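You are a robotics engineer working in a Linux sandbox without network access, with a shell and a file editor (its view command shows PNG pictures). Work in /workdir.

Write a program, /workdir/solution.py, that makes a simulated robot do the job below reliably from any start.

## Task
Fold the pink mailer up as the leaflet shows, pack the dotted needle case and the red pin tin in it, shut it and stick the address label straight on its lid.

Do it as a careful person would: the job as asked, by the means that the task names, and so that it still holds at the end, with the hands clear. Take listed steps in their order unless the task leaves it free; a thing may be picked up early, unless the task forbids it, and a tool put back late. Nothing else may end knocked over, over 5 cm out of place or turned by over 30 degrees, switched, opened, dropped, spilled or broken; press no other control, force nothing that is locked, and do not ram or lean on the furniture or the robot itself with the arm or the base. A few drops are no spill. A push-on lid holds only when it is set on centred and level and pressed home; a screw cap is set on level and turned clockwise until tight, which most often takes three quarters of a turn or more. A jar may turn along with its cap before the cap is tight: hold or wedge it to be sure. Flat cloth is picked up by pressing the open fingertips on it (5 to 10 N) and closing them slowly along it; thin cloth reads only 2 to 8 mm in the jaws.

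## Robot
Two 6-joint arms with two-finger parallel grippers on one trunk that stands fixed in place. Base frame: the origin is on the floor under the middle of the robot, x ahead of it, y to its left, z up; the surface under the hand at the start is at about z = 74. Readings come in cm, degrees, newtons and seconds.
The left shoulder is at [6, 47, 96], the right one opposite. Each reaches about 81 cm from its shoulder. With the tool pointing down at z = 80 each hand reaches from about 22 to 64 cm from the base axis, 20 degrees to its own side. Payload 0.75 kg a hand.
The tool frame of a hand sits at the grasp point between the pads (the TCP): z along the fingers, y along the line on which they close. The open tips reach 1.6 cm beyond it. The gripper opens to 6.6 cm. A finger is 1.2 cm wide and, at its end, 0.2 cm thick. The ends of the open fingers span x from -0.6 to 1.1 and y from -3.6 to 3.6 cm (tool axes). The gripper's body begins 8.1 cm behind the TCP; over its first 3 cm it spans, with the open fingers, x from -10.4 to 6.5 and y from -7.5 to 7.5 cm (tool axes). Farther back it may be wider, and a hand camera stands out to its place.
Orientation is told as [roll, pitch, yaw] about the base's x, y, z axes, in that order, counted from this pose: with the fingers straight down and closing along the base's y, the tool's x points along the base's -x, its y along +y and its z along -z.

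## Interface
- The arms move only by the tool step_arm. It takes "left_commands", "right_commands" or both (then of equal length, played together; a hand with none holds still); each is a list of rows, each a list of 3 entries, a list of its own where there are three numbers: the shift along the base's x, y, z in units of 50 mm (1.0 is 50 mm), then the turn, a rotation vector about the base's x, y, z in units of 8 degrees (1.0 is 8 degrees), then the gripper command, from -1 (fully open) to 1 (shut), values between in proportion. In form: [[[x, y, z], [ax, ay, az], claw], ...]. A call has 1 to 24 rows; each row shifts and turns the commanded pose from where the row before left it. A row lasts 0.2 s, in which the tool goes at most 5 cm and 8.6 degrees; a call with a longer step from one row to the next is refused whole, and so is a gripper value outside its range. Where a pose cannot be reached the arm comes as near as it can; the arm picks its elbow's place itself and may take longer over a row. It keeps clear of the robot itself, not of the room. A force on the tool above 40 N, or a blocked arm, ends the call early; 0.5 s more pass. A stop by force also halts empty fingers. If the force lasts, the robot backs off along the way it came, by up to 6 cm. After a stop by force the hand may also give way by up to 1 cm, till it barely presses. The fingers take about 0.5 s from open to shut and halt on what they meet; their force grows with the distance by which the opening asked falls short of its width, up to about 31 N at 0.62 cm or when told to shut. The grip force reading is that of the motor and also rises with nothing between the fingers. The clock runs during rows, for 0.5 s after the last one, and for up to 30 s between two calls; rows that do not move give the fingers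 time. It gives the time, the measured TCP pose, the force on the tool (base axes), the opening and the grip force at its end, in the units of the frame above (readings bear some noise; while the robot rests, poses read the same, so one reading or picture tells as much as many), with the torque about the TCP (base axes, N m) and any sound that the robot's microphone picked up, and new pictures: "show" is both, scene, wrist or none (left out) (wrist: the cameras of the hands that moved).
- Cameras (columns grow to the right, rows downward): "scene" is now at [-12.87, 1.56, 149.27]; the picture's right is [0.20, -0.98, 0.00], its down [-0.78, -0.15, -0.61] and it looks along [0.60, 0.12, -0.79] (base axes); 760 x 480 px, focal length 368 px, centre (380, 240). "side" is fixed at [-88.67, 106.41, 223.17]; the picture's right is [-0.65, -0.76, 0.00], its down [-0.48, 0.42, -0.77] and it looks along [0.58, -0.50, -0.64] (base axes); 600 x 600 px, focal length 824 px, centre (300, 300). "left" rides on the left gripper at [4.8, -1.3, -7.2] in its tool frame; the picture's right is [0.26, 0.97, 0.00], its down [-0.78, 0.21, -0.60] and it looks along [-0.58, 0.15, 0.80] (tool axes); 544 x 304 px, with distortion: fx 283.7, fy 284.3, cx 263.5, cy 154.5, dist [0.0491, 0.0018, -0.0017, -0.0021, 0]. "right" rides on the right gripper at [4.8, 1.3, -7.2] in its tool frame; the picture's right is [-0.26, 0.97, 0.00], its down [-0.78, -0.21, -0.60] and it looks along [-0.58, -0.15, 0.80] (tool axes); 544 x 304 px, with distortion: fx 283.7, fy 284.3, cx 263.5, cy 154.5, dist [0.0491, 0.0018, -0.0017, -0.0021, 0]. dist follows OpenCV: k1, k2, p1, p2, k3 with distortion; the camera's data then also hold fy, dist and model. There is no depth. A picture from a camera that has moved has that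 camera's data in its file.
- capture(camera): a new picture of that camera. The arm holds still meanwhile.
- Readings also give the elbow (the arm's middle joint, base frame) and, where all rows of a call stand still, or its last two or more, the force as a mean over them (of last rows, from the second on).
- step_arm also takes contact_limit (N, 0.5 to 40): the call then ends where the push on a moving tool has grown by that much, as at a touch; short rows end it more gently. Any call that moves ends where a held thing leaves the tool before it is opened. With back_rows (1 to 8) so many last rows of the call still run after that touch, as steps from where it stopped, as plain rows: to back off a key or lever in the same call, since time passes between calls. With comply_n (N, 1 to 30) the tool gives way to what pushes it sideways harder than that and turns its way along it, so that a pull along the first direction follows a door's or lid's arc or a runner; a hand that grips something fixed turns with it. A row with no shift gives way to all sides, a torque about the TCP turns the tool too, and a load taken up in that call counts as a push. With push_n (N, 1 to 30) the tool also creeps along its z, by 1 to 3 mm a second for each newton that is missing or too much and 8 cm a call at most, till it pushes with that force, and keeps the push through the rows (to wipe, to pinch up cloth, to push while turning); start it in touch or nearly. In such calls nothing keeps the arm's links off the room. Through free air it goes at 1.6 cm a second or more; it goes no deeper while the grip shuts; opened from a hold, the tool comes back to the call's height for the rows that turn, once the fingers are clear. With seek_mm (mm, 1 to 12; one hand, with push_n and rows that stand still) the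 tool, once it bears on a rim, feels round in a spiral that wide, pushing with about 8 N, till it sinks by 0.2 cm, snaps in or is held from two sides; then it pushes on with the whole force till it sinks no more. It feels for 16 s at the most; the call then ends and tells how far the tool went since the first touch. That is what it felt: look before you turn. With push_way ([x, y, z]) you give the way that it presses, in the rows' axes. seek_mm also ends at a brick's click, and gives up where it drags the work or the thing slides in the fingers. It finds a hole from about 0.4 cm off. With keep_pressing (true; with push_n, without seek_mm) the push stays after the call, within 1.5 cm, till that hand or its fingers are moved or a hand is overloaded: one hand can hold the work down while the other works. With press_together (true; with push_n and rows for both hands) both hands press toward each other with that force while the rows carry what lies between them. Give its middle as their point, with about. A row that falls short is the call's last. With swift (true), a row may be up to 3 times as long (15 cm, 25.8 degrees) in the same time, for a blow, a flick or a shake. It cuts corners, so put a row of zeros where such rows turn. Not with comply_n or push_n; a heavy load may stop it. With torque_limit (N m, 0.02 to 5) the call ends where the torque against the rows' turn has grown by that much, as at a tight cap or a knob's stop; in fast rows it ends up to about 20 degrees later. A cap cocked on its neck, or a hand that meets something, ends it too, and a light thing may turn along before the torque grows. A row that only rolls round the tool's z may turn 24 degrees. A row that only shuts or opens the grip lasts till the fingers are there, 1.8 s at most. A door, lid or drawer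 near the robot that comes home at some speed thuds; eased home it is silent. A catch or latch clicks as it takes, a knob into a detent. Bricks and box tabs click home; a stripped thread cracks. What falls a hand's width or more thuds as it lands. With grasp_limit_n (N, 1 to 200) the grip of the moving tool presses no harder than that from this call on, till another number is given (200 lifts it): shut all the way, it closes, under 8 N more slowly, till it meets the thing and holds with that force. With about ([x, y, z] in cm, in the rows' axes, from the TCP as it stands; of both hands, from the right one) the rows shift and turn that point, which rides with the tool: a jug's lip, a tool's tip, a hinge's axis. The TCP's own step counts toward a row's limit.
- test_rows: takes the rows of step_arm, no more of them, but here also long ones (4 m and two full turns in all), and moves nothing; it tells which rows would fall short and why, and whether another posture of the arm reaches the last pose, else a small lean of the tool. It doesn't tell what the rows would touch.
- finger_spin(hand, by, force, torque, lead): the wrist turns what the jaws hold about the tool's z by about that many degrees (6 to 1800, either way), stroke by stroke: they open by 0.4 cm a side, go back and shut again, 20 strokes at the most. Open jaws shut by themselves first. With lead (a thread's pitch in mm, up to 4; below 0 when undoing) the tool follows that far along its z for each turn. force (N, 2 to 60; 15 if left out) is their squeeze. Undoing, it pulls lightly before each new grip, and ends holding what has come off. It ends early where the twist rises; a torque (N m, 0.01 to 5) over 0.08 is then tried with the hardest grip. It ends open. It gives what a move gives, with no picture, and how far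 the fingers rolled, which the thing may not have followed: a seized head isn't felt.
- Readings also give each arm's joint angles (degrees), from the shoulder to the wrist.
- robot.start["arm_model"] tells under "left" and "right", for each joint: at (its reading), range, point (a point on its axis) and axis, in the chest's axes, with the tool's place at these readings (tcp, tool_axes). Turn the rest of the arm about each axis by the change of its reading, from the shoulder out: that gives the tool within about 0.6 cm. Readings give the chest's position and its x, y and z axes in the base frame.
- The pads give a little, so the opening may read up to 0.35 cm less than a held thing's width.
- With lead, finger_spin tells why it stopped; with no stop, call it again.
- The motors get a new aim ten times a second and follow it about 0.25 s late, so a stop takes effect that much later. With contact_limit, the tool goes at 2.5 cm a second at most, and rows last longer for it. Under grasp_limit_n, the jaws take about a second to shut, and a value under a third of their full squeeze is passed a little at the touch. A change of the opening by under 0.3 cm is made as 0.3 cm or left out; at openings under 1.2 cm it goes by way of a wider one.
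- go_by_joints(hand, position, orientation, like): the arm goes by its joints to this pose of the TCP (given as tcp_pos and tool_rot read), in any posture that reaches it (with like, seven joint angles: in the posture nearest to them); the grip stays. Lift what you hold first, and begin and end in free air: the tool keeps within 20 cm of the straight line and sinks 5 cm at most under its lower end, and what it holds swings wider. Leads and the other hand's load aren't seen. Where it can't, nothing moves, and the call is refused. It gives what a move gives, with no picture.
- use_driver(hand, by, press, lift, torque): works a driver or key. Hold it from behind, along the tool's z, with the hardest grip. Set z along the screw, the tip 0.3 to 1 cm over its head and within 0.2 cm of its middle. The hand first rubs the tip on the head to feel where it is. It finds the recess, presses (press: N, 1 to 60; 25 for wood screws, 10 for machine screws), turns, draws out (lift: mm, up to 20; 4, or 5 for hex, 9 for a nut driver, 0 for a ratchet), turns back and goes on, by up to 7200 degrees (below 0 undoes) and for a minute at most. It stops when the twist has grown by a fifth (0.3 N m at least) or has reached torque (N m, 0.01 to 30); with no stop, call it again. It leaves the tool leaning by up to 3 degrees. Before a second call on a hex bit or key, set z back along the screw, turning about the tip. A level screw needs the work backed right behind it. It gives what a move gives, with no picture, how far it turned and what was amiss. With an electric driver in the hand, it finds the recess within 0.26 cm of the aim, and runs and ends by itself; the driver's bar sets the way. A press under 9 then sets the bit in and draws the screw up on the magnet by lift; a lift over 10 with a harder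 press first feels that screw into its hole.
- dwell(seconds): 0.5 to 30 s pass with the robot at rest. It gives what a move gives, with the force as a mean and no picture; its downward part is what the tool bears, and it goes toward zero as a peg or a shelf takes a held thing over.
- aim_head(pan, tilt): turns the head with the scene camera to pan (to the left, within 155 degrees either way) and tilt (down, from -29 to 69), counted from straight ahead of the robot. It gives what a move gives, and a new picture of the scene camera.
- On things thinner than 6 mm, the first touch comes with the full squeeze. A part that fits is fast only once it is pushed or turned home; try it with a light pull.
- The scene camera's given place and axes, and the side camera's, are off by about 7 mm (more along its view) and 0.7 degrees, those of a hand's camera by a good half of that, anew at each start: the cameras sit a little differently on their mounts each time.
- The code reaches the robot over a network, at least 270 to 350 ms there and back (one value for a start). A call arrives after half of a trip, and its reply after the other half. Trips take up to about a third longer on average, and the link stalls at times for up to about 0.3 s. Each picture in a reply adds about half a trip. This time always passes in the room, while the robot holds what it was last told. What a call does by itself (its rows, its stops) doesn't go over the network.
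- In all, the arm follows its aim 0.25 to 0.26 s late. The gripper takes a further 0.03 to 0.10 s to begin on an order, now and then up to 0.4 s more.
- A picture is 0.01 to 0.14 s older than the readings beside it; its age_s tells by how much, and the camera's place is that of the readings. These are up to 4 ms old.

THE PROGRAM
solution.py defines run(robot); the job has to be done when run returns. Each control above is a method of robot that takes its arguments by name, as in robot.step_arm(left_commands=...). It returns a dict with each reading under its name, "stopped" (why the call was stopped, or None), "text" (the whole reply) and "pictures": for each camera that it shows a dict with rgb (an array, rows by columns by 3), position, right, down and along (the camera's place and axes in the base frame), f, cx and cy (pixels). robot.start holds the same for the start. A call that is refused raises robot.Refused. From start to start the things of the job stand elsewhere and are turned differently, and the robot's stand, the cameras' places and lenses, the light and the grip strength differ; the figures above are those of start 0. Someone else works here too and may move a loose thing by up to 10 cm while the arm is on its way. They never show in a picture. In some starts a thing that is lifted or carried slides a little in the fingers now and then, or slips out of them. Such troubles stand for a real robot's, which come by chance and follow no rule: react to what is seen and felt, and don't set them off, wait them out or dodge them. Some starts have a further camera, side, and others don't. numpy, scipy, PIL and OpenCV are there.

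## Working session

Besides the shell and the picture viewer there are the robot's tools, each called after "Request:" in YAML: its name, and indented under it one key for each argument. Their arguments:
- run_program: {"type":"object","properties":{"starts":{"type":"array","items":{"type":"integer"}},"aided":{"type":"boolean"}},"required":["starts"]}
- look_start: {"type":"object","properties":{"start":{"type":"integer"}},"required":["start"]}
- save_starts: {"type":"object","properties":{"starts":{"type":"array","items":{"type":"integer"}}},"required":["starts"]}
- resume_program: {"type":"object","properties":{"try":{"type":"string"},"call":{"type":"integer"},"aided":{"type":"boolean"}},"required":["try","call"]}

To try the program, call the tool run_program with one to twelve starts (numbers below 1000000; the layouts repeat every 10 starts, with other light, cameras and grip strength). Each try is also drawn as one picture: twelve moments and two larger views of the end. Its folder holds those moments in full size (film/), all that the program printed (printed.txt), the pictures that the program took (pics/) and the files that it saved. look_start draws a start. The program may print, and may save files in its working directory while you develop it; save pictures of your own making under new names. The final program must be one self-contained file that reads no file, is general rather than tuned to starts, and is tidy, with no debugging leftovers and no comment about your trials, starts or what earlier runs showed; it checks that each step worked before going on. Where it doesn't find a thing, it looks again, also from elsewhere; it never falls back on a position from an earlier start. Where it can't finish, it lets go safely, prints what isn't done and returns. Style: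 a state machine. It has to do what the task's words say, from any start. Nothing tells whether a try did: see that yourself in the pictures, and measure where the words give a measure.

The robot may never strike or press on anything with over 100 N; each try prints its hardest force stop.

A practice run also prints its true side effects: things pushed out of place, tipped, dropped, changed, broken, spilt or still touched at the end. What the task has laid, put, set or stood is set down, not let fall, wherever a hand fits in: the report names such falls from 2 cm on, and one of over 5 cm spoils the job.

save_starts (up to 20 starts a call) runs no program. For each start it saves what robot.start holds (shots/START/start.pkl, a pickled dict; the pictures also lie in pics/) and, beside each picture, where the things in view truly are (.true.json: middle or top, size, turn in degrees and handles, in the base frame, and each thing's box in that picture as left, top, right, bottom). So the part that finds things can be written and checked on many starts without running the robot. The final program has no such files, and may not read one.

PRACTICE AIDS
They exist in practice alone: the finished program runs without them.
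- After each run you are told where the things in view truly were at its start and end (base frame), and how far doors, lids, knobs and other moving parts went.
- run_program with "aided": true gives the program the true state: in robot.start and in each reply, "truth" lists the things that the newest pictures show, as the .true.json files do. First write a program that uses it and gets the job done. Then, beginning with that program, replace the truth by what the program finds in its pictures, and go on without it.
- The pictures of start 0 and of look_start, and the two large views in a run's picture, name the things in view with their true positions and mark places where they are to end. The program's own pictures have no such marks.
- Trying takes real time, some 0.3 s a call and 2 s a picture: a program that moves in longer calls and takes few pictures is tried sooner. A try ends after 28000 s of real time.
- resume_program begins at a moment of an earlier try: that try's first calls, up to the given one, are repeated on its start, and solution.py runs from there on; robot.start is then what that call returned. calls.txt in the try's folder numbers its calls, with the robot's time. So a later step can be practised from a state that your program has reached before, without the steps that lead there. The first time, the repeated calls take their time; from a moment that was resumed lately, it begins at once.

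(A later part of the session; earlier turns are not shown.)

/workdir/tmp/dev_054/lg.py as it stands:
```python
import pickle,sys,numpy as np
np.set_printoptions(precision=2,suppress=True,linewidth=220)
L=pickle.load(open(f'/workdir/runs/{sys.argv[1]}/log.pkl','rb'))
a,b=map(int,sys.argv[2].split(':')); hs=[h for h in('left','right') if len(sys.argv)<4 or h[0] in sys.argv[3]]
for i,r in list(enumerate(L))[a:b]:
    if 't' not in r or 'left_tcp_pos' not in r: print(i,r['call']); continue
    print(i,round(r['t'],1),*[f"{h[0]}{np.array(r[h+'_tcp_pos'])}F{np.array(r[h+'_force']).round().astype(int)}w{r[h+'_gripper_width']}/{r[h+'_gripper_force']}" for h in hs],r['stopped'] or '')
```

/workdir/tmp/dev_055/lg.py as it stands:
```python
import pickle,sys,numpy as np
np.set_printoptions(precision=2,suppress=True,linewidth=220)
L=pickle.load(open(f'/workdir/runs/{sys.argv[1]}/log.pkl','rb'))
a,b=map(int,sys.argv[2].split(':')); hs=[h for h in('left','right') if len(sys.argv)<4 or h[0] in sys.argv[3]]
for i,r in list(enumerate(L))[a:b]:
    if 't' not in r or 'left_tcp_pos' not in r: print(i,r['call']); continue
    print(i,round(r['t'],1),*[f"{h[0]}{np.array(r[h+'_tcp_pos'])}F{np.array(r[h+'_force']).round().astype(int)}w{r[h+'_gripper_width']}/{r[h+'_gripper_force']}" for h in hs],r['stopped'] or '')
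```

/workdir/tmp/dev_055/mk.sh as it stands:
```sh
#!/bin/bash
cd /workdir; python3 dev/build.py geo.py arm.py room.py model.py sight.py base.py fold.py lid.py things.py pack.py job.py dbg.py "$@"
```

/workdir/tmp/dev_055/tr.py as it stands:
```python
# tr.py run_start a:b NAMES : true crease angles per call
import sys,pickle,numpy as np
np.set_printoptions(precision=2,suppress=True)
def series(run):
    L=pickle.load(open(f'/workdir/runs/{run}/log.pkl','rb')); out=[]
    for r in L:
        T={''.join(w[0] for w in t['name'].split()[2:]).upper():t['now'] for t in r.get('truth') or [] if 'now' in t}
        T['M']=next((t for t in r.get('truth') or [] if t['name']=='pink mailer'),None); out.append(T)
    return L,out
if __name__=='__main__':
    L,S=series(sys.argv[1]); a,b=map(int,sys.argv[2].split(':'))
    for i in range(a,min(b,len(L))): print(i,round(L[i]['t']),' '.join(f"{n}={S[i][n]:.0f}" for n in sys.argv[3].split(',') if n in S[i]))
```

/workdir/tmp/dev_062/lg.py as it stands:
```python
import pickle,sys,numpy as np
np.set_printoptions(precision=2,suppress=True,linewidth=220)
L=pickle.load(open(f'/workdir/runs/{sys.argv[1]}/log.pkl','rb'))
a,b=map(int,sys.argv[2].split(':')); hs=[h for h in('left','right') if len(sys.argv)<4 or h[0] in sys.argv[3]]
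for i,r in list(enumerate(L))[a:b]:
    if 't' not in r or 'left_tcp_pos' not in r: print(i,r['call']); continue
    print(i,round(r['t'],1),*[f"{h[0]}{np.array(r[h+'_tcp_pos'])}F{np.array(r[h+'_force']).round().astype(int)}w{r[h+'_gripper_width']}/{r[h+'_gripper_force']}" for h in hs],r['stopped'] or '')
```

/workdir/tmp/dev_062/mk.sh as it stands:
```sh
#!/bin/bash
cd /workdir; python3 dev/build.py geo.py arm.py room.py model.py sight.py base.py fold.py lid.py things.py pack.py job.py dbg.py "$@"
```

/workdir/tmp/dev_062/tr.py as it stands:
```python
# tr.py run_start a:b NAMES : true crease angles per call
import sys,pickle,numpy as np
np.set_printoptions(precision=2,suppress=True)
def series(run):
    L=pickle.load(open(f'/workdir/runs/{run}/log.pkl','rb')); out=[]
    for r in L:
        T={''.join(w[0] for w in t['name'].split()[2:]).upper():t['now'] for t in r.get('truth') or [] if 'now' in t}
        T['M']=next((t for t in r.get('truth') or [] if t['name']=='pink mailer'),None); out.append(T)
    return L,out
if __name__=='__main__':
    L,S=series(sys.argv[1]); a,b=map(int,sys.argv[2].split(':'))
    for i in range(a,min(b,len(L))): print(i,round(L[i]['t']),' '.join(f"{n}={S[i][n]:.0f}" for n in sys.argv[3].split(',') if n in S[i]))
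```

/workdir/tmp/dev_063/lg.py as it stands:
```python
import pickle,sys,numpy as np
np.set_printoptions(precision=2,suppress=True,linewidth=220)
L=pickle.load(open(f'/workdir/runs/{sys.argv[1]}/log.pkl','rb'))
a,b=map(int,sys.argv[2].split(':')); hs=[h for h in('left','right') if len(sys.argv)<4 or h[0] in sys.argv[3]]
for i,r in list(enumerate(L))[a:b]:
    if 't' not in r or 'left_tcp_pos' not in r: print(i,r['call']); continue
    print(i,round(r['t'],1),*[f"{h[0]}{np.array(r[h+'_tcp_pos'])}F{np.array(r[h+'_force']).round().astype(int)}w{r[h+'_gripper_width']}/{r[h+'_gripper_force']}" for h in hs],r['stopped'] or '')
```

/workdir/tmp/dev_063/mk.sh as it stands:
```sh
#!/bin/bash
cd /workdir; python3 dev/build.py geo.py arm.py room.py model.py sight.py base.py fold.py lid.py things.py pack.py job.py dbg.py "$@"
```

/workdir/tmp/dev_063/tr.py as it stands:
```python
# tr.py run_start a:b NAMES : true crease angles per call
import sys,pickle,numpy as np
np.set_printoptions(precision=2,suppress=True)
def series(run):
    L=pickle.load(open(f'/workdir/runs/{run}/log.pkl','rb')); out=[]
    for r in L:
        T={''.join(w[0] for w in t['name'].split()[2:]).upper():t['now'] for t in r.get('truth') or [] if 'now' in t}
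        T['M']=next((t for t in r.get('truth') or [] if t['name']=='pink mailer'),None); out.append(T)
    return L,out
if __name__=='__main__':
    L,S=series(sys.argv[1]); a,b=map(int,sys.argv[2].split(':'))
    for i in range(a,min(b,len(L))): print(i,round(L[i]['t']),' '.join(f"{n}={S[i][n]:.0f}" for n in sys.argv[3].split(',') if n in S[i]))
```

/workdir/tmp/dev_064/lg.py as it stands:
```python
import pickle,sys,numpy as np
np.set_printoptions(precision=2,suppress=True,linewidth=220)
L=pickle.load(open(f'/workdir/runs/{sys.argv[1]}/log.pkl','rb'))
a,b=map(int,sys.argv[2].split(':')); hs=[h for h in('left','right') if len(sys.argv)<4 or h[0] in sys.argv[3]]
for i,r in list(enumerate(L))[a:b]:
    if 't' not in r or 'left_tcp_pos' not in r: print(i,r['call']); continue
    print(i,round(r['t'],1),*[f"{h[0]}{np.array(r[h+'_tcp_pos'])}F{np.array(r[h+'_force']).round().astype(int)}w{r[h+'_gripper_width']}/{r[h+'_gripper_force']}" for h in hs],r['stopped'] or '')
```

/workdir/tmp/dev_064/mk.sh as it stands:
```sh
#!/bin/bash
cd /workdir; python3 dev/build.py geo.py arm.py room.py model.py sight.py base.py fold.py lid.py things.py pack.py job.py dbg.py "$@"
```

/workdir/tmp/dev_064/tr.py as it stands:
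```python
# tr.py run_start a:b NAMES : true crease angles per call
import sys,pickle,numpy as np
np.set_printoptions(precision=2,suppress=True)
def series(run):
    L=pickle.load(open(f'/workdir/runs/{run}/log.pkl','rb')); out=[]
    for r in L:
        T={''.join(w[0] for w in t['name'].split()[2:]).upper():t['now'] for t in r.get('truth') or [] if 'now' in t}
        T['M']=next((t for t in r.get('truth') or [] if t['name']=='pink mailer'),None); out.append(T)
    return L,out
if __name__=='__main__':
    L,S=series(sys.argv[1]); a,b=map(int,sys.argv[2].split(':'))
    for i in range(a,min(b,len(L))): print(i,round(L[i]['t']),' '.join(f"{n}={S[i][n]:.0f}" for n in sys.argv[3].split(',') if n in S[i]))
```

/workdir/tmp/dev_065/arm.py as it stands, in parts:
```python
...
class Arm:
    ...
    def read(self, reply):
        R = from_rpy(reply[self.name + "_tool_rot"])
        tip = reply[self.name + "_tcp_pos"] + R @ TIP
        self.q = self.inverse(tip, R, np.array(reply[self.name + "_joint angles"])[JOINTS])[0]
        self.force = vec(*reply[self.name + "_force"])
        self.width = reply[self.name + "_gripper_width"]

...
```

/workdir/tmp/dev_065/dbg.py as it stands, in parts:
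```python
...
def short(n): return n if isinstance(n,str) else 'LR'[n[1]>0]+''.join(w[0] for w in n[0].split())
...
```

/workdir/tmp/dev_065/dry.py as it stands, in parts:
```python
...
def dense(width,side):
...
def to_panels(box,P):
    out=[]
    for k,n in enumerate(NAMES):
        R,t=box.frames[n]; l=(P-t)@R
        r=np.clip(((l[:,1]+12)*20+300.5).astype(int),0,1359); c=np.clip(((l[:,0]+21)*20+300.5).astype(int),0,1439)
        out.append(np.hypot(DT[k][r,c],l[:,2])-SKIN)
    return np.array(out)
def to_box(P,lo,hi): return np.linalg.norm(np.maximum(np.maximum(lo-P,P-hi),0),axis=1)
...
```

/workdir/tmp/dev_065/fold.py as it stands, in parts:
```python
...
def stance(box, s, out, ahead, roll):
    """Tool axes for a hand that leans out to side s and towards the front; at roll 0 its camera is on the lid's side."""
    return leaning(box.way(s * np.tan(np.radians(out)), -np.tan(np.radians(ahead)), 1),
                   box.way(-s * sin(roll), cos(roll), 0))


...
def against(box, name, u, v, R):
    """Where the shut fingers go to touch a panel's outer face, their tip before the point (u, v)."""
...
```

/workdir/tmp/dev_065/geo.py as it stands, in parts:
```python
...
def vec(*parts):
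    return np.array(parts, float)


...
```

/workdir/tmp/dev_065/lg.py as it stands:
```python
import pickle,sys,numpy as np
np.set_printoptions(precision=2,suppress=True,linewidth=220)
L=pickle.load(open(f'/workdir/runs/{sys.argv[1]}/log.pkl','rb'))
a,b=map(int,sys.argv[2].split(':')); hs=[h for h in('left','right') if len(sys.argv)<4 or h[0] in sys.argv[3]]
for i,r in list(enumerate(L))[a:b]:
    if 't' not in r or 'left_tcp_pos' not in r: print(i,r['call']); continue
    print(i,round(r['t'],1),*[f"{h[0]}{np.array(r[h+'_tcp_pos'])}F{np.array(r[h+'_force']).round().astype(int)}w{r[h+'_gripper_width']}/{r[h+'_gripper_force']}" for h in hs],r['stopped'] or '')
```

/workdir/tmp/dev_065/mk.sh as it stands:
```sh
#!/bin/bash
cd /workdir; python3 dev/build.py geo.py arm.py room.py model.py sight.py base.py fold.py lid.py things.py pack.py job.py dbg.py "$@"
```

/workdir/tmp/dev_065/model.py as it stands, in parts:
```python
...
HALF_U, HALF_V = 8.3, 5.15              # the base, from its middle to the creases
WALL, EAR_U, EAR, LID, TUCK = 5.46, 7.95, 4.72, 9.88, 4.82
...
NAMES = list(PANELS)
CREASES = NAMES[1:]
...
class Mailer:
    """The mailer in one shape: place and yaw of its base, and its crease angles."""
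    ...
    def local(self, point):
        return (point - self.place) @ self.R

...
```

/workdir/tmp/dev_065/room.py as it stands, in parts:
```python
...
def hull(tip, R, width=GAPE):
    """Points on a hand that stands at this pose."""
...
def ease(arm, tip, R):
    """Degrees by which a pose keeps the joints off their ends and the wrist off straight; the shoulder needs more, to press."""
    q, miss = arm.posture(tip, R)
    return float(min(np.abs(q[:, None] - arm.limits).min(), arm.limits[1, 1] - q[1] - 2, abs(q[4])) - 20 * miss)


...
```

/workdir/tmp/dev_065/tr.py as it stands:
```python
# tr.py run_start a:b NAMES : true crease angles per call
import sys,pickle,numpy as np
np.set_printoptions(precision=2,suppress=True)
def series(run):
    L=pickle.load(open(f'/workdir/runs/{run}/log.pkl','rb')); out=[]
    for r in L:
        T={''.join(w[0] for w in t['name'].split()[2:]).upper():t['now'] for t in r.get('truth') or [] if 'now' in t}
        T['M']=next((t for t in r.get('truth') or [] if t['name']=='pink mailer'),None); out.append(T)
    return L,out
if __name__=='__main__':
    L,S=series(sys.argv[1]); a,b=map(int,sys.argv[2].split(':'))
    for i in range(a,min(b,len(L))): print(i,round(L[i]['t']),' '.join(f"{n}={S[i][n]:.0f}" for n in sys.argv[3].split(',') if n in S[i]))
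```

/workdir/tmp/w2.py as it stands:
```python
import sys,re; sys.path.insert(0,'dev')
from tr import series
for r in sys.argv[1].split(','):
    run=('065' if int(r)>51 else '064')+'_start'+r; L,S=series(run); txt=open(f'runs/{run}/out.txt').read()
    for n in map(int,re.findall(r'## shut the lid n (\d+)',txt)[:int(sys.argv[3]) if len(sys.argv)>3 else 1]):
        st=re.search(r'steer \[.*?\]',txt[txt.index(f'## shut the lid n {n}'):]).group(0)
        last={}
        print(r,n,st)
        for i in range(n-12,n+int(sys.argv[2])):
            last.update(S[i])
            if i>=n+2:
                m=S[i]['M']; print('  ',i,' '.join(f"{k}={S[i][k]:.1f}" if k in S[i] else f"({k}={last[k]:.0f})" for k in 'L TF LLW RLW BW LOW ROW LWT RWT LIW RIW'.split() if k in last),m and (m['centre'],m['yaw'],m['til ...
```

```bash
cd /workdir; dev/mk.sh >/dev/null 2>&1; grep -A1 "^look" runs/065_start60/out.txt runs/065_start61/out.txt runs/065_start54/out.txt | grep "Lfe': -\|Rfe': -" | cut -c1-210 | head -9; cat > tmp/t4.py <<'E'
exec(open('/workdir/tmp/t1.py').read().split("ang=dict")[0])
ang=dict.fromkeys(CREASES,0.); ang.update({'front':90,'back':80,('inner',1):17,('inner',-1):17,('front ear',1):-35,('front ear',-1):-35,('back ear',1):84,('back ear',-1):84})
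blocks=[(vec(-30,-70,70),vec(18,70,83.3))]
for x,yaw in ((35.5,-90),(34,-90),(34,-101)):
  box=Mailer(vec(x,1,75.04),yaw,[ang[c] for c in CREASES]); s=1; ear=('front ear',s)
  for st_ in ((34,-10,-55),(34,-18,-55),(26,-14,-55),(26,-14,-70),(34,-10,-75),(20,-10,-60),(20,-10,-90),(26,-10,-90)):
    out=[]
    for angle in (-32,-46,-56):
        bent=box.bent({ear:angle}); R=stance(box,s,*st_); tip=against(bent,ear,(EAR_U+3.9)*s,-(HALF_V+1.3),R)
        H=hull(tip,R,0); d=to_box(H,*blocks[0]); p,K=dense(0,-1); m=K!='tip'; dd=to_panels(bent,(tip+p@R.T)[m]); k0,k1=np.unravel_index(dd.argmin(),dd.shape)
        out.append(f'{angle}: cl {d.min():.1f} tip{box.local(tip)} {dd.min():.1f}{short(NAMES[k0])} e{ease(Rt,tip,R):.0f}')
    print(x,yaw,st_,' | '.join(out))
E
python3 tmp/t4.py
```

```text
runs/065_start60/out.txt-     n 92 t 293 [36.15  4.17 75.13] -86.6 {'front': 91, 'Ri': 14, 'Rfe': -36, 'Li': 21, 'Lfe': 16, 'Lbe': 43}
runs/065_start60/out.txt-     n 109 t 348 [35.01  4.04 75.13] -91.8 {'front': 91, 'back': 86, 'Ri': 14, 'Rfe': -36, 'Rbe': -9, 'Li': 21, 'Lfe': 16}
runs/065_start60/out.txt-     n 119 t 386 [35.62  3.62 75.12] -94.7 {'front': 83, 'back': 80, 'Ri': 13, 'Rfe': -36, 'Rbe': -9, 'Li': 19, 'Lfe': 16, 'Lbe': 85}
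runs/065_start60/out.txt-     n 126 t 412 [35.68  3.68 75.11] -94.6 {'front': 87, 'back': 80, 'lid': -3, 'Ri': 13, 'Rfe': -37, 'Rbe': -9, 'Lr': 2, 'Li': 19, 'Lfe': 84, 'Lbe': 85}
runs/065_start60/out.txt-     n 136 t 449 [36.26  3.88 75.1 ] -91.6 {'front': 82, 'back': 80, 'lid': -4, 'Ri': 12, 'Rfe': -37, 'Rbe': 84, 'Lr': 3, 'Li': 19, 'Lfe': 75, 'Lbe': 84}
runs/065_start61/out.txt-     n 90 t 280 [35.94  1.23 75.02] -86.8 {'front': 90, 'Ri': 18, 'Rfe': -35, 'Li': 19, 'Lfe': -33, 'Lbe': 44}
runs/065_start61/out.txt-     n 107 t 335 [35.42  0.61 75.03] -90.7 {'front': 89, 'back': 85, 'lid': -2, 'Ri': 18, 'Rfe': -35, 'Rbe': -3, 'Li': 19, 'Lfe': -35}
runs/065_start61/out.txt-     n 116 t 370 [35.63  0.4  75.02] -91.6 {'front': 82, 'back': 78, 'lid': -4, 'Ri': 18, 'Rfe': -36, 'Rbe': -3, 'Li': 18, 'Lfe': -36, 'Lbe': 86}
runs/065_start61/out.txt-     n 124 t 399 [36.02  0.17 75.02] -93.1 {'front': 86, 'back': 78, 'lid': -4, 'Ri': 18, 'Rfe': -36, 'Rbe': -3, 'Li': 17, 'Lfe': 85, 'Lbe': 86}
35.5 -90 (34, -10, -55) -32: cl 1.8 tip[ 9.8 -9.6  1.3] -0.1Rfe e30 | -46: cl 1.3 tip[  8.4 -10.2   1.3] -0.0Rfe e29 | -56: cl 1.2 tip[  7.3 -10.3   1.3] -0.1Rfe e28
35.5 -90 (34, -18, -55) -32: cl 2.8 tip[  9.5 -10.1   1.3] -0.1Rfe e37 | -46: cl 2.4 tip[  7.8 -10.7   1.3] -0.0Rfe e36 | -56: cl 2.3 tip[  6.7 -10.7   1.3] 0.0Rfe e35
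35.5 -90 (26, -14, -55) -32: cl 3.3 tip[ 9.7 -9.7  1.3] -0.0Rfe e36 | -46: cl 2.9 tip[  8.3 -10.2   1.3] 0.0Rfe e35 | -56: cl 2.9 tip[  7.3 -10.3   1.3] 0.0Rfe e36
35.5 -90 (26, -14, -70) -32: cl 3.7 tip[ 9.8 -9.6  1.3] -0.1Rfe e36 | -46: cl 3.0 tip[  8.2 -10.3   1.3] -0.0Rfe e35 | -56: cl 2.9 tip[  7.1 -10.4   1.3] -0.0Rfe e36
35.5 -90 (34, -10, -75) -32: cl 2.9 tip[10.  -9.2  1.3] 0.1Rfe e30 | -46: cl 1.8 tip[  8.2 -10.3   1.3] -0.1Rfe e29 | -56: cl 1.6 tip[  7.  -10.5   1.3] -0.0Rfe e28
35.5 -90 (20, -10, -60) -32: cl 3.4 tip[ 9.9 -9.4  1.3] 0.0Rfe e35 | -46: cl 3.2 tip[ 8.6 -9.9  1.3] 0.0Rfe e35 | -56: cl 3.2 tip[  7.8 -10.    1.3] 0.0Rfe e35
35.5 -90 (20, -10, -90) -32: cl 3.6 tip[10.1 -9.   1.3] 0.2Rfe e35 | -46: cl 3.1 tip[ 8.7 -9.8  1.3] -0.0Rfe e35 | -56: cl 3.0 tip[  7.7 -10.    1.3] -0.0Rfe e36
35.5 -90 (26, -10, -90) -32: cl 3.1 tip[10.1 -9.1  1.3] 0.2Rfe e32 | -46: cl 2.4 tip[  8.5 -10.1   1.3] 0.0Rfe e31 | -56: cl 2.3 tip[  7.4 -10.2   1.3] -0.1Rfe e31
34 -90 (34, -10, -55) -32: cl 0.8 tip[ 9.8 -9.6  1.3] -0.1Rfe e28 | -46: cl 0.8 tip[  8.4 -10.2   1.3] -0.0Rfe e28 | -56: cl 0.8 tip[  7.3 -10.3   1.3] -0.1Rfe e27
34 -90 (34, -18, -55) -32: cl 1.8 tip[  9.5 -10.1   1.3] -0.1Rfe e36 | -46: cl 1.7 tip[  7.8 -10.7   1.3] -0.0Rfe e36 | -56: cl 1.7 tip[  6.7 -10.7   1.3] 0.0Rfe e35
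34 -90 (26, -14, -55) -32: cl 2.5 tip[ 9.7 -9.7  1.3] -0.0Rfe e34 | -46: cl 2.4 tip[  8.3 -10.2   1.3] 0.0Rfe e34 | -56: cl 2.4 tip[  7.3 -10.3   1.3] 0.0Rfe e34
34 -90 (26, -14, -70) -32: cl 2.3 tip[ 9.8 -9.6  1.3] -0.1Rfe e34 | -46: cl 1.7 tip[  8.2 -10.3   1.3] -0.0Rfe e34 | -56: cl 1.6 tip[  7.1 -10.4   1.3] -0.0Rfe e34
34 -90 (34, -10, -75) -32: cl 1.4 tip[10.  -9.2  1.3] 0.1Rfe e29 | -46: cl 0.3 tip[  8.2 -10.3   1.3] -0.1Rfe e27 | -56: cl 0.1 tip[  7.  -10.5   1.3] -0.0Rfe e27
34 -90 (20, -10, -60) -32: cl 2.9 tip[ 9.9 -9.4  1.3] 0.0Rfe e33 | -46: cl 2.5 tip[ 8.6 -9.9  1.3] 0.0Rfe e33 | -56: cl 2.4 tip[  7.8 -10.    1.3] 0.0Rfe e34
34 -90 (20, -10, -90) -32: cl 2.8 tip[10.1 -9.   1.3] 0.2Rfe e34 | -46: cl 2.6 tip[ 8.7 -9.8  1.3] -0.0Rfe e34 | -56: cl 2.6 tip[  7.7 -10.    1.3] -0.0Rfe e34
34 -90 (26, -10, -90) -32: cl 2.1 tip[10.1 -9.1  1.3] 0.2Rfe e30 | -46: cl 2.0 tip[  8.5 -10.1   1.3] 0.0Rfe e29 | -56: cl 2.0 tip[  7.4 -10.2   1.3] -0.1Rfe e30
34 -101 (34, -10, -55) -32: cl 0.0 tip[ 9.8 -9.6  1.3] -0.1Rfe e19 | -46: cl 0.0 tip[  8.4 -10.2   1.3] -0.0Rfe e18 | -56: cl 0.0 tip[  7.3 -10.3   1.3] -0.1Rfe e18
34 -101 (34, -18, -55) -32: cl 0.0 tip[  9.5 -10.1   1.3] -0.1Rfe e27 | -46: cl 0.0 tip[  7.8 -10.7   1.3] -0.0Rfe e26 | -56: cl 0.0 tip[  6.7 -10.7   1.3] 0.0Rfe e26
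34 -101 (26, -14, -55) -32: cl 0.0 tip[ 9.7 -9.7  1.3] 0.0Rfe e26 | -46: cl 0.0 tip[  8.3 -10.2   1.3] -0.0Rfe e26 | -56: cl 0.0 tip[  7.3 -10.3   1.3] 0.0Rfe e26
34 -101 (26, -14, -70) -32: cl 1.0 tip[ 9.8 -9.6  1.3] -0.1Rfe e26 | -46: cl 0.9 tip[  8.2 -10.3   1.3] -0.0Rfe e26 | -56: cl 0.9 tip[  7.1 -10.4   1.3] -0.0Rfe e26
34 -101 (34, -10, -75) -32: cl 0.0 tip[10.  -9.2  1.3] 0.1Rfe e20 | -46: cl 0.0 tip[  8.2 -10.3   1.3] -0.1Rfe e18 | -56: cl 0.0 tip[  7.  -10.5   1.3] -0.0Rfe e18
34 -101 (20, -10, -60) -32: cl 1.0 tip[ 9.9 -9.4  1.3] 0.0Rfe e27 | -46: cl 1.0 tip[ 8.6 -9.9  1.3] 0.0Rfe e27 | -56: cl 1.0 tip[  7.8 -10.    1.3] -0.0Rfe e28
34 -101 (20, -10, -90) -32: cl 2.3 tip[10.1 -9.   1.3] 0.2Rfe e27 | -46: cl 1.8 tip[ 8.7 -9.8  1.3] -0.0Rfe e28 | -56: cl 1.8 tip[  7.7 -10.    1.3] -0.0Rfe e28
34 -101 (26, -10, -90) -32: cl 1.6 tip[10.1 -9.1  1.3] 0.2Rfe e22 | -46: cl 1.4 tip[  8.5 -10.1   1.3] -0.0Rfe e22 | -56: cl 1.4 tip[  7.4 -10.2   1.3] -0.1Rfe e22
```

```bash
cd /workdir; cat > tmp/t4.py <<'E'
exec(open('/workdir/tmp/t1.py').read().split("ang=dict")[0])
ang=dict.fromkeys(CREASES,0.); ang.update({'front':88,'back':80,('inner',1):17,('inner',-1):17,('front ear',1):-35,('front ear',-1):-35,('back ear',1):84,('back ear',-1):84})
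blocks=[(vec(-30,-70,70),vec(18,70,83.3))]
for x,yaw in ((35.5,-90),(34,-90),(34,-101)):
  box=Mailer(vec(x,1,75.04),yaw,[ang[c] for c in CREASES]); s=1; ear=('front ear',s)
  for st_ in (((34,-10,-55),(34,-10,-55),(42,-8,-80),(42,-9,-105)),((20,-12,-85),(30,-11,-80),(42,-8,-80),(42,-9,-105)),((20,-14,-80),(28,-14,-75),(40,-10,-85),(42,-9,-105))):
    out=[]
    for angle in (-52,-25,0,25,50,75,110,147):
        bent=box.bent({ear:angle}); R=stance(box,s,*[np.interp(angle,(-52,0,75,150),c) for c in np.array(st_).T])
        radius = np.interp(angle, (30, 85, 135), (3.9, 3.2, 4.0)); height = np.interp(angle, (10, 85, 150), (1.3, 1.8, 1.1))
        tip=against(bent,ear,(EAR_U+radius)*s,-(HALF_V+height),R)
        H=hull(tip,R,0); d=to_box(H,*blocks[0]); p,K=dense(0,-1); dd=to_panels(bent,(tip+p@R.T)); dd[NAMES.index(ear)]=9; k0,k1=np.unravel_index(dd.argmin(),dd.shape)
        out.append(f'{d.min():.1f}/{dd.min():.1f}{short(NAMES[k0])}')
    print(x,yaw,st_[:2],' '.join(out))
E
python3 tmp/t4.py
```

```text
35.5 -90 ((34, -10, -55), (34, -10, -55)) 0.9/2.8front 2.1/2.9Ri 4.9/1.0Ro 6.9/0.9Ro 8.1/1.1Ro 8.9/1.3Ro 9.3/0.1Rw 8.3/0.3Rw
35.5 -90 ((20, -12, -85), (30, -11, -80)) 3.0/1.9front 3.5/2.4front 5.4/1.3Ro 7.3/0.9Ro 8.6/1.1Ro 8.9/1.3Ro 9.3/0.1Rw 8.3/0.3Rw
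35.5 -90 ((20, -14, -80), (28, -14, -75)) 3.3/1.8front 4.0/2.3front 6.1/1.4Ro 7.6/0.9Ro 8.9/1.1Ro 9.2/0.8Rw 9.4/0.1Rw 8.3/0.3Rw
34 -90 ((34, -10, -55), (34, -10, -55)) 0.6/2.8front 0.8/2.9Ri 3.4/1.0Ro 5.4/0.9Ro 6.7/1.1Ro 7.5/1.3Ro 7.8/0.1Rw 6.8/0.3Rw
34 -90 ((20, -12, -85), (30, -11, -80)) 2.4/1.9front 2.3/2.4front 4.0/1.3Ro 5.8/0.9Ro 7.2/1.1Ro 7.5/1.3Ro 7.8/0.1Rw 6.8/0.3Rw
34 -90 ((20, -14, -80), (28, -14, -75)) 2.4/1.8front 2.7/2.3front 4.6/1.4Ro 6.2/0.9Ro 7.4/1.1Ro 7.7/0.8Rw 7.9/0.1Rw 6.8/0.3Rw
34 -101 ((34, -10, -55), (34, -10, -55)) 0.0/2.8front 0.0/2.9Ri 0.8/1.0Ro 2.3/0.9Ro 3.8/1.1Ro 4.3/1.3Ro 5.0/0.1Rw 4.9/0.3Rw
34 -101 ((20, -12, -85), (30, -11, -80)) 2.0/1.9front 1.4/2.4front 0.8/1.3Ro 2.1/0.9Ro 3.6/1.1Ro 4.3/1.3Ro 5.0/0.1Rw 4.9/0.3Rw
34 -101 ((20, -14, -80), (28, -14, -75)) 1.9/1.8front 1.6/2.3front 1.3/1.4Ro 2.5/0.9Ro 3.8/1.1Ro 4.4/0.8Rw 5.3/0.1Rw 4.9/0.3Rw
```

```bash
cd /workdir; python3 tmp/w2.py 53,58,60,61,67,52,55,57 5 | cut -c1-200
```

```text
53 347 steer [0.29 1.03 1.13]
   349 L=-13.0 TF=59.6 LLW=93.8 RLW=94.7 (BW=91) LOW=89.5 (ROW=90) LWT=92.8 (RWT=92) LIW=86.4 (RIW=87) ([36.8, -1.8, 75.0], -97.0, 0)
   350 L=-13.0 TF=59.6 LLW=93.8 RLW=94.7 (BW=91) LOW=89.5 (ROW=90) LWT=92.8 (RWT=92) LIW=86.4 (RIW=87) ([36.8, -1.8, 75.0], -97.0, 0)
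   351 L=37.2 TF=91.6 LLW=93.8 RLW=94.6 (BW=91) LOW=90.2 (ROW=90) LWT=92.8 RWT=92.4 LIW=86.4 (RIW=87) ([36.8, -1.8, 75.0], -97.0, 0)
58 309 steer [0.22 1.06 1.17]
   311 L=-14.6 TF=61.5 LLW=94.1 RLW=94.1 BW=90.5 LOW=90.5 (ROW=90) LWT=90.9 (RWT=92) LIW=88.3 (RIW=87) ([36.1, -3.5, 75.0], -88.0, 0)
   312 L=-14.6 TF=61.5 LLW=94.1 RLW=94.1 BW=90.5 LOW=90.5 (ROW=90) LWT=90.9 (RWT=92) LIW=88.3 (RIW=87) ([36.1, -3.5, 75.0], -88.0, 0)
   313 L=33.3 TF=88.5 LLW=94.0 RLW=94.1 (BW=90) LOW=90.5 (ROW=90) LWT=91.0 RWT=92.1 LIW=88.3 (RIW=87) ([36.1, -3.5, 75.0], -88.0, 0)
60 344 steer [0.06 1.24 1.57]
   346 L=-14.0 TF=63.5 LLW=92.0 RLW=93.0 BW=90.6 LOW=89.5 (ROW=90) LWT=92.1 (RWT=92) LIW=87.1 (RIW=87) ([35.9, -1.2, 75.0], -89.0, 0)
   347 L=-13.9 TF=63.6 LLW=92.0 RLW=93.0 BW=90.6 LOW=89.4 (ROW=90) LWT=92.1 (RWT=92) LIW=87.1 (RIW=87) ([35.9, -1.2, 75.0], -89.0, 0)
   348 L=32.4 TF=78.6 LLW=92.0 RLW=93.0 (BW=91) LOW=90.1 (ROW=90) LWT=92.1 RWT=92.3 LIW=87.1 (RIW=87) ([35.8, -1.2, 75.0], -89.0, 0)
61 330 steer [0.05 0.99 1.45]
   332 L=-14.9 TF=62.5 LLW=93.5 RLW=94.2 BW=90.5 LOW=90.5 (ROW=90) LWT=91.9 (RWT=92) LIW=87.3 (RIW=88) ([36.8, -1.0, 75.0], -90.0, 0)
   333 L=-14.9 TF=62.5 LLW=93.5 RLW=94.2 BW=90.5 LOW=90.5 (ROW=90) LWT=91.9 (RWT=92) LIW=87.3 (RIW=88) ([36.8, -1.0, 75.0], -90.0, 0)
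   334 L=34.4 TF=96.1 LLW=93.5 RLW=94.2 (BW=90) LOW=90.4 (ROW=90) LWT=91.9 RWT=91.6 LIW=87.3 (RIW=88) ([36.8, -1.0, 75.0], -90.0, 0)
67 330 steer [0.06 0.64 1.28]
   332 L=-14.5 TF=61.4 LLW=92.3 RLW=94.2 BW=90.6 LOW=90.5 (ROW=90) LWT=92.0 (RWT=92) LIW=87.2 (RIW=87) ([35.8, -1.5, 75.0], -90.0, 0)
   333 L=-14.5 TF=61.4 LLW=92.3 RLW=94.2 BW=90.6 LOW=90.5 (ROW=90) LWT=92.0 (RWT=92) LIW=87.2 (RIW=87) ([35.8, -1.5, 75.0], -90.0, 0)
   334 L=37.6 TF=89.1 LLW=92.3 RLW=94.1 (BW=91) LOW=90.4 (ROW=90) LWT=92.0 RWT=92.1 LIW=87.2 (RIW=87) ([35.8, -1.5, 75.0], -90.0, 0)
52 428 steer [0.15 0.23 0.01]
   430 L=-14.5 TF=61.3 LLW=93.3 RLW=93.3 (BW=91) LOW=89.7 (ROW=90) LWT=92.7 (RWT=92) LIW=86.5 (RIW=87) ([35.4, -0.7, 75.0], -91.0, 0)
   431 L=-14.5 TF=61.3 LLW=93.3 RLW=93.3 (BW=91) LOW=89.5 (ROW=90) LWT=92.7 (RWT=92) LIW=86.5 (RIW=87) ([35.4, -0.7, 75.1], -91.0, 0)
   432 L=50.9 TF=90.4 LLW=93.3 RLW=93.3 (BW=91) LOW=89.5 (ROW=90) LWT=92.7 RWT=91.9 LIW=86.5 (RIW=87) ([35.3, -0.8, 75.0], -91.0, 0)
55 363 steer [ 0.13  0.08 -0.12]
   365 L=-12.9 TF=59.2 LLW=92.0 RLW=92.8 BW=90.6 LOW=89.6 (ROW=90) LWT=90.0 (RWT=92) LIW=89.2 (RIW=88) ([36.3, -0.8, 75.0], -94.0, 0)
   366 L=-12.9 TF=59.2 LLW=92.0 RLW=92.8 BW=90.6 LOW=89.8 (ROW=90) LWT=90.0 (RWT=92) LIW=89.2 (RIW=88) ([36.3, -0.8, 75.0], -94.0, 0)
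   367 L=53.1 TF=86.3 LLW=92.0 RLW=92.8 (BW=91) LOW=89.7 (ROW=90) LWT=90.1 RWT=91.4 LIW=89.2 (RIW=88) ([36.3, -0.8, 75.0], -94.0, 0)
57 337 steer [0.16 0.1  0.13]
   339 L=-13.4 TF=59.8 LLW=91.1 RLW=93.4 BW=90.6 LOW=90.4 (ROW=90) LWT=91.8 (RWT=92) LIW=87.5 (RIW=87) ([35.6, -1.7, 75.0], -89.0, 0)
   340 L=-13.4 TF=59.8 LLW=91.1 RLW=93.4 BW=90.6 LOW=90.5 (ROW=90) LWT=92.6 (RWT=92) LIW=86.6 (RIW=87) ([35.6, -1.7, 75.0], -89.0, 0)
   341 L=50.7 TF=87.9 LLW=91.1 RLW=93.4 (BW=91) LOW=90.4 (ROW=90) LWT=93.9 RWT=91.8 LIW=85.4 (RIW=87) ([35.6, -1.7, 75.0], -89.0, 0)
```

```bash
cd /workdir; for s in 53 58 60 61 67 52 55 57 56 65; do grep -A4 "## shut the lid" runs/065_start$s/out.txt | grep -m1 steer | cut -d'|' -f1 | sed "s/^/$s/"; done; python3 dev/lg.py 065_start60 346:350; python3 dev/lg.py 065_start61 332:336;  python3 dev/lg.py 065_start55 365:369; ls runs/065_start60/pics | wc -l; tail -3 runs/065_start60/calls.txt
```

```text
53   steer [0.29 1.03 1.13] [ 1.06 -0.12 -1.41] [ 0.4 -1.1  4.8] 6.1 
58   steer [0.22 1.06 1.17] [ 1.07  0.05 -1.41] [ 2.  -0.4  9. ] 6.14 
60   steer [0.06 1.24 1.57] [ 1.07  0.03 -1.41] [2.3 1.5 7.2] 6.12 
61   steer [0.05 0.99 1.45] [ 1.07  0.01 -1.42] [0.9 0.6 8.4] 5.8 
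67   steer [0.06 0.64 1.28] [ 1.07  0.01 -1.41] [ 0.5 -0.2  8.9] 6.11 
52   steer [0.15 0.23 0.01] [ 1.07 -0.02 -1.41] [1.6 4.  1. ] 6.02 
55   steer [ 0.13  0.08 -0.12] [ 1.07 -0.08 -1.41] [1.1 3.8 0.9] 6.07 
57   steer [0.16 0.1  0.13] [ 1.07  0.02 -1.41] [1.3 2.5 1.2] 5.98 
56   steer [ 0.25  0.11 -0.06] [ 1.07 -0.04 -1.41] [1.3 3.  1.4] 6.1 
65   steer [ 0.05  0.05 -0.1 ] [ 1.07 -0.08 -1.41] [1.6 3.4 0.8] 6.01 
346 1082.1 l[34.18  8.1  82.23]F[ 1 -1 11]w0.0/24.0 r[45.   -3.42 92.89]F[2 2 2]w4.8/0.1 
347 1083.4 l[34.18  8.12 82.2 ]F[ 2 -2 20]w0.0/24.0 r[44.99 -3.41 92.87]F[2 2 2]w4.8/0.0 
348 1087.7 l[34.19  8.09 82.26]F[0 0 1]w0.0/24.6 r[34.04 -3.92 87.23]F[0 0 2]w6.16/1.1 stopped in row 15 (right hand): the held thing left the tool; the commanded pose is now the measured one
349 1089.2 l[34.24  8.1  82.14]F[-1  5 24]w0.0/23.7 r[34.1  -3.92 86.95]F[2 2 7]w6.12/7.3 
332 1012.1 l[35.81  8.61 82.53]F[-2  4 17]w0.0/22.2 r[46.43 -3.62 93.73]F[1 1 1]w4.81/0.0 
333 1013.3 l[35.82  8.62 82.53]F[-2  3 18]w0.0/23.2 r[46.46 -3.65 93.69]F[0 0 1]w4.81/0.0 
334 1017.2 l[35.84  8.61 82.52]F[-2  2 19]w0.0/23.3 r[35.07 -3.95 87.23]F[1 1 8]w5.8/7.1 
335 1020.5 l[35.24  9.24 80.93]F[0 0 1]w0.0/23.1 r[46.24 -3.51 94.04]F[-3 -4  1]w4.86/0.3 
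365 1113.7 l[35.36  8.44 82.31]F[ 1 -1 12]w0.0/26.3 r[45.06 -3.97 93.57]F[0 0 1]w4.79/0.1 
366 1114.9 l[35.36  8.43 82.3 ]F[ 0  1 20]w0.0/25.4 r[45.07 -3.98 93.58]F[0 0 1]w4.79/0.1 
367 1118.8 l[35.36  8.44 82.29]F[ 0  0 21]w0.0/26.0 r[33.32 -3.4  85.51]F[1 4 1]w6.07/0.2 
368 1120.8 l[35.37  8.44 82.29]F[ 0  0 22]w0.0/26.1 r[34.24 -3.47 84.79]F[-2  2  3]w4.54/1.2 
220
437 1354.2 s step_arm
438 1356.7 s step_arm
439 1360.3 s step_arm
```

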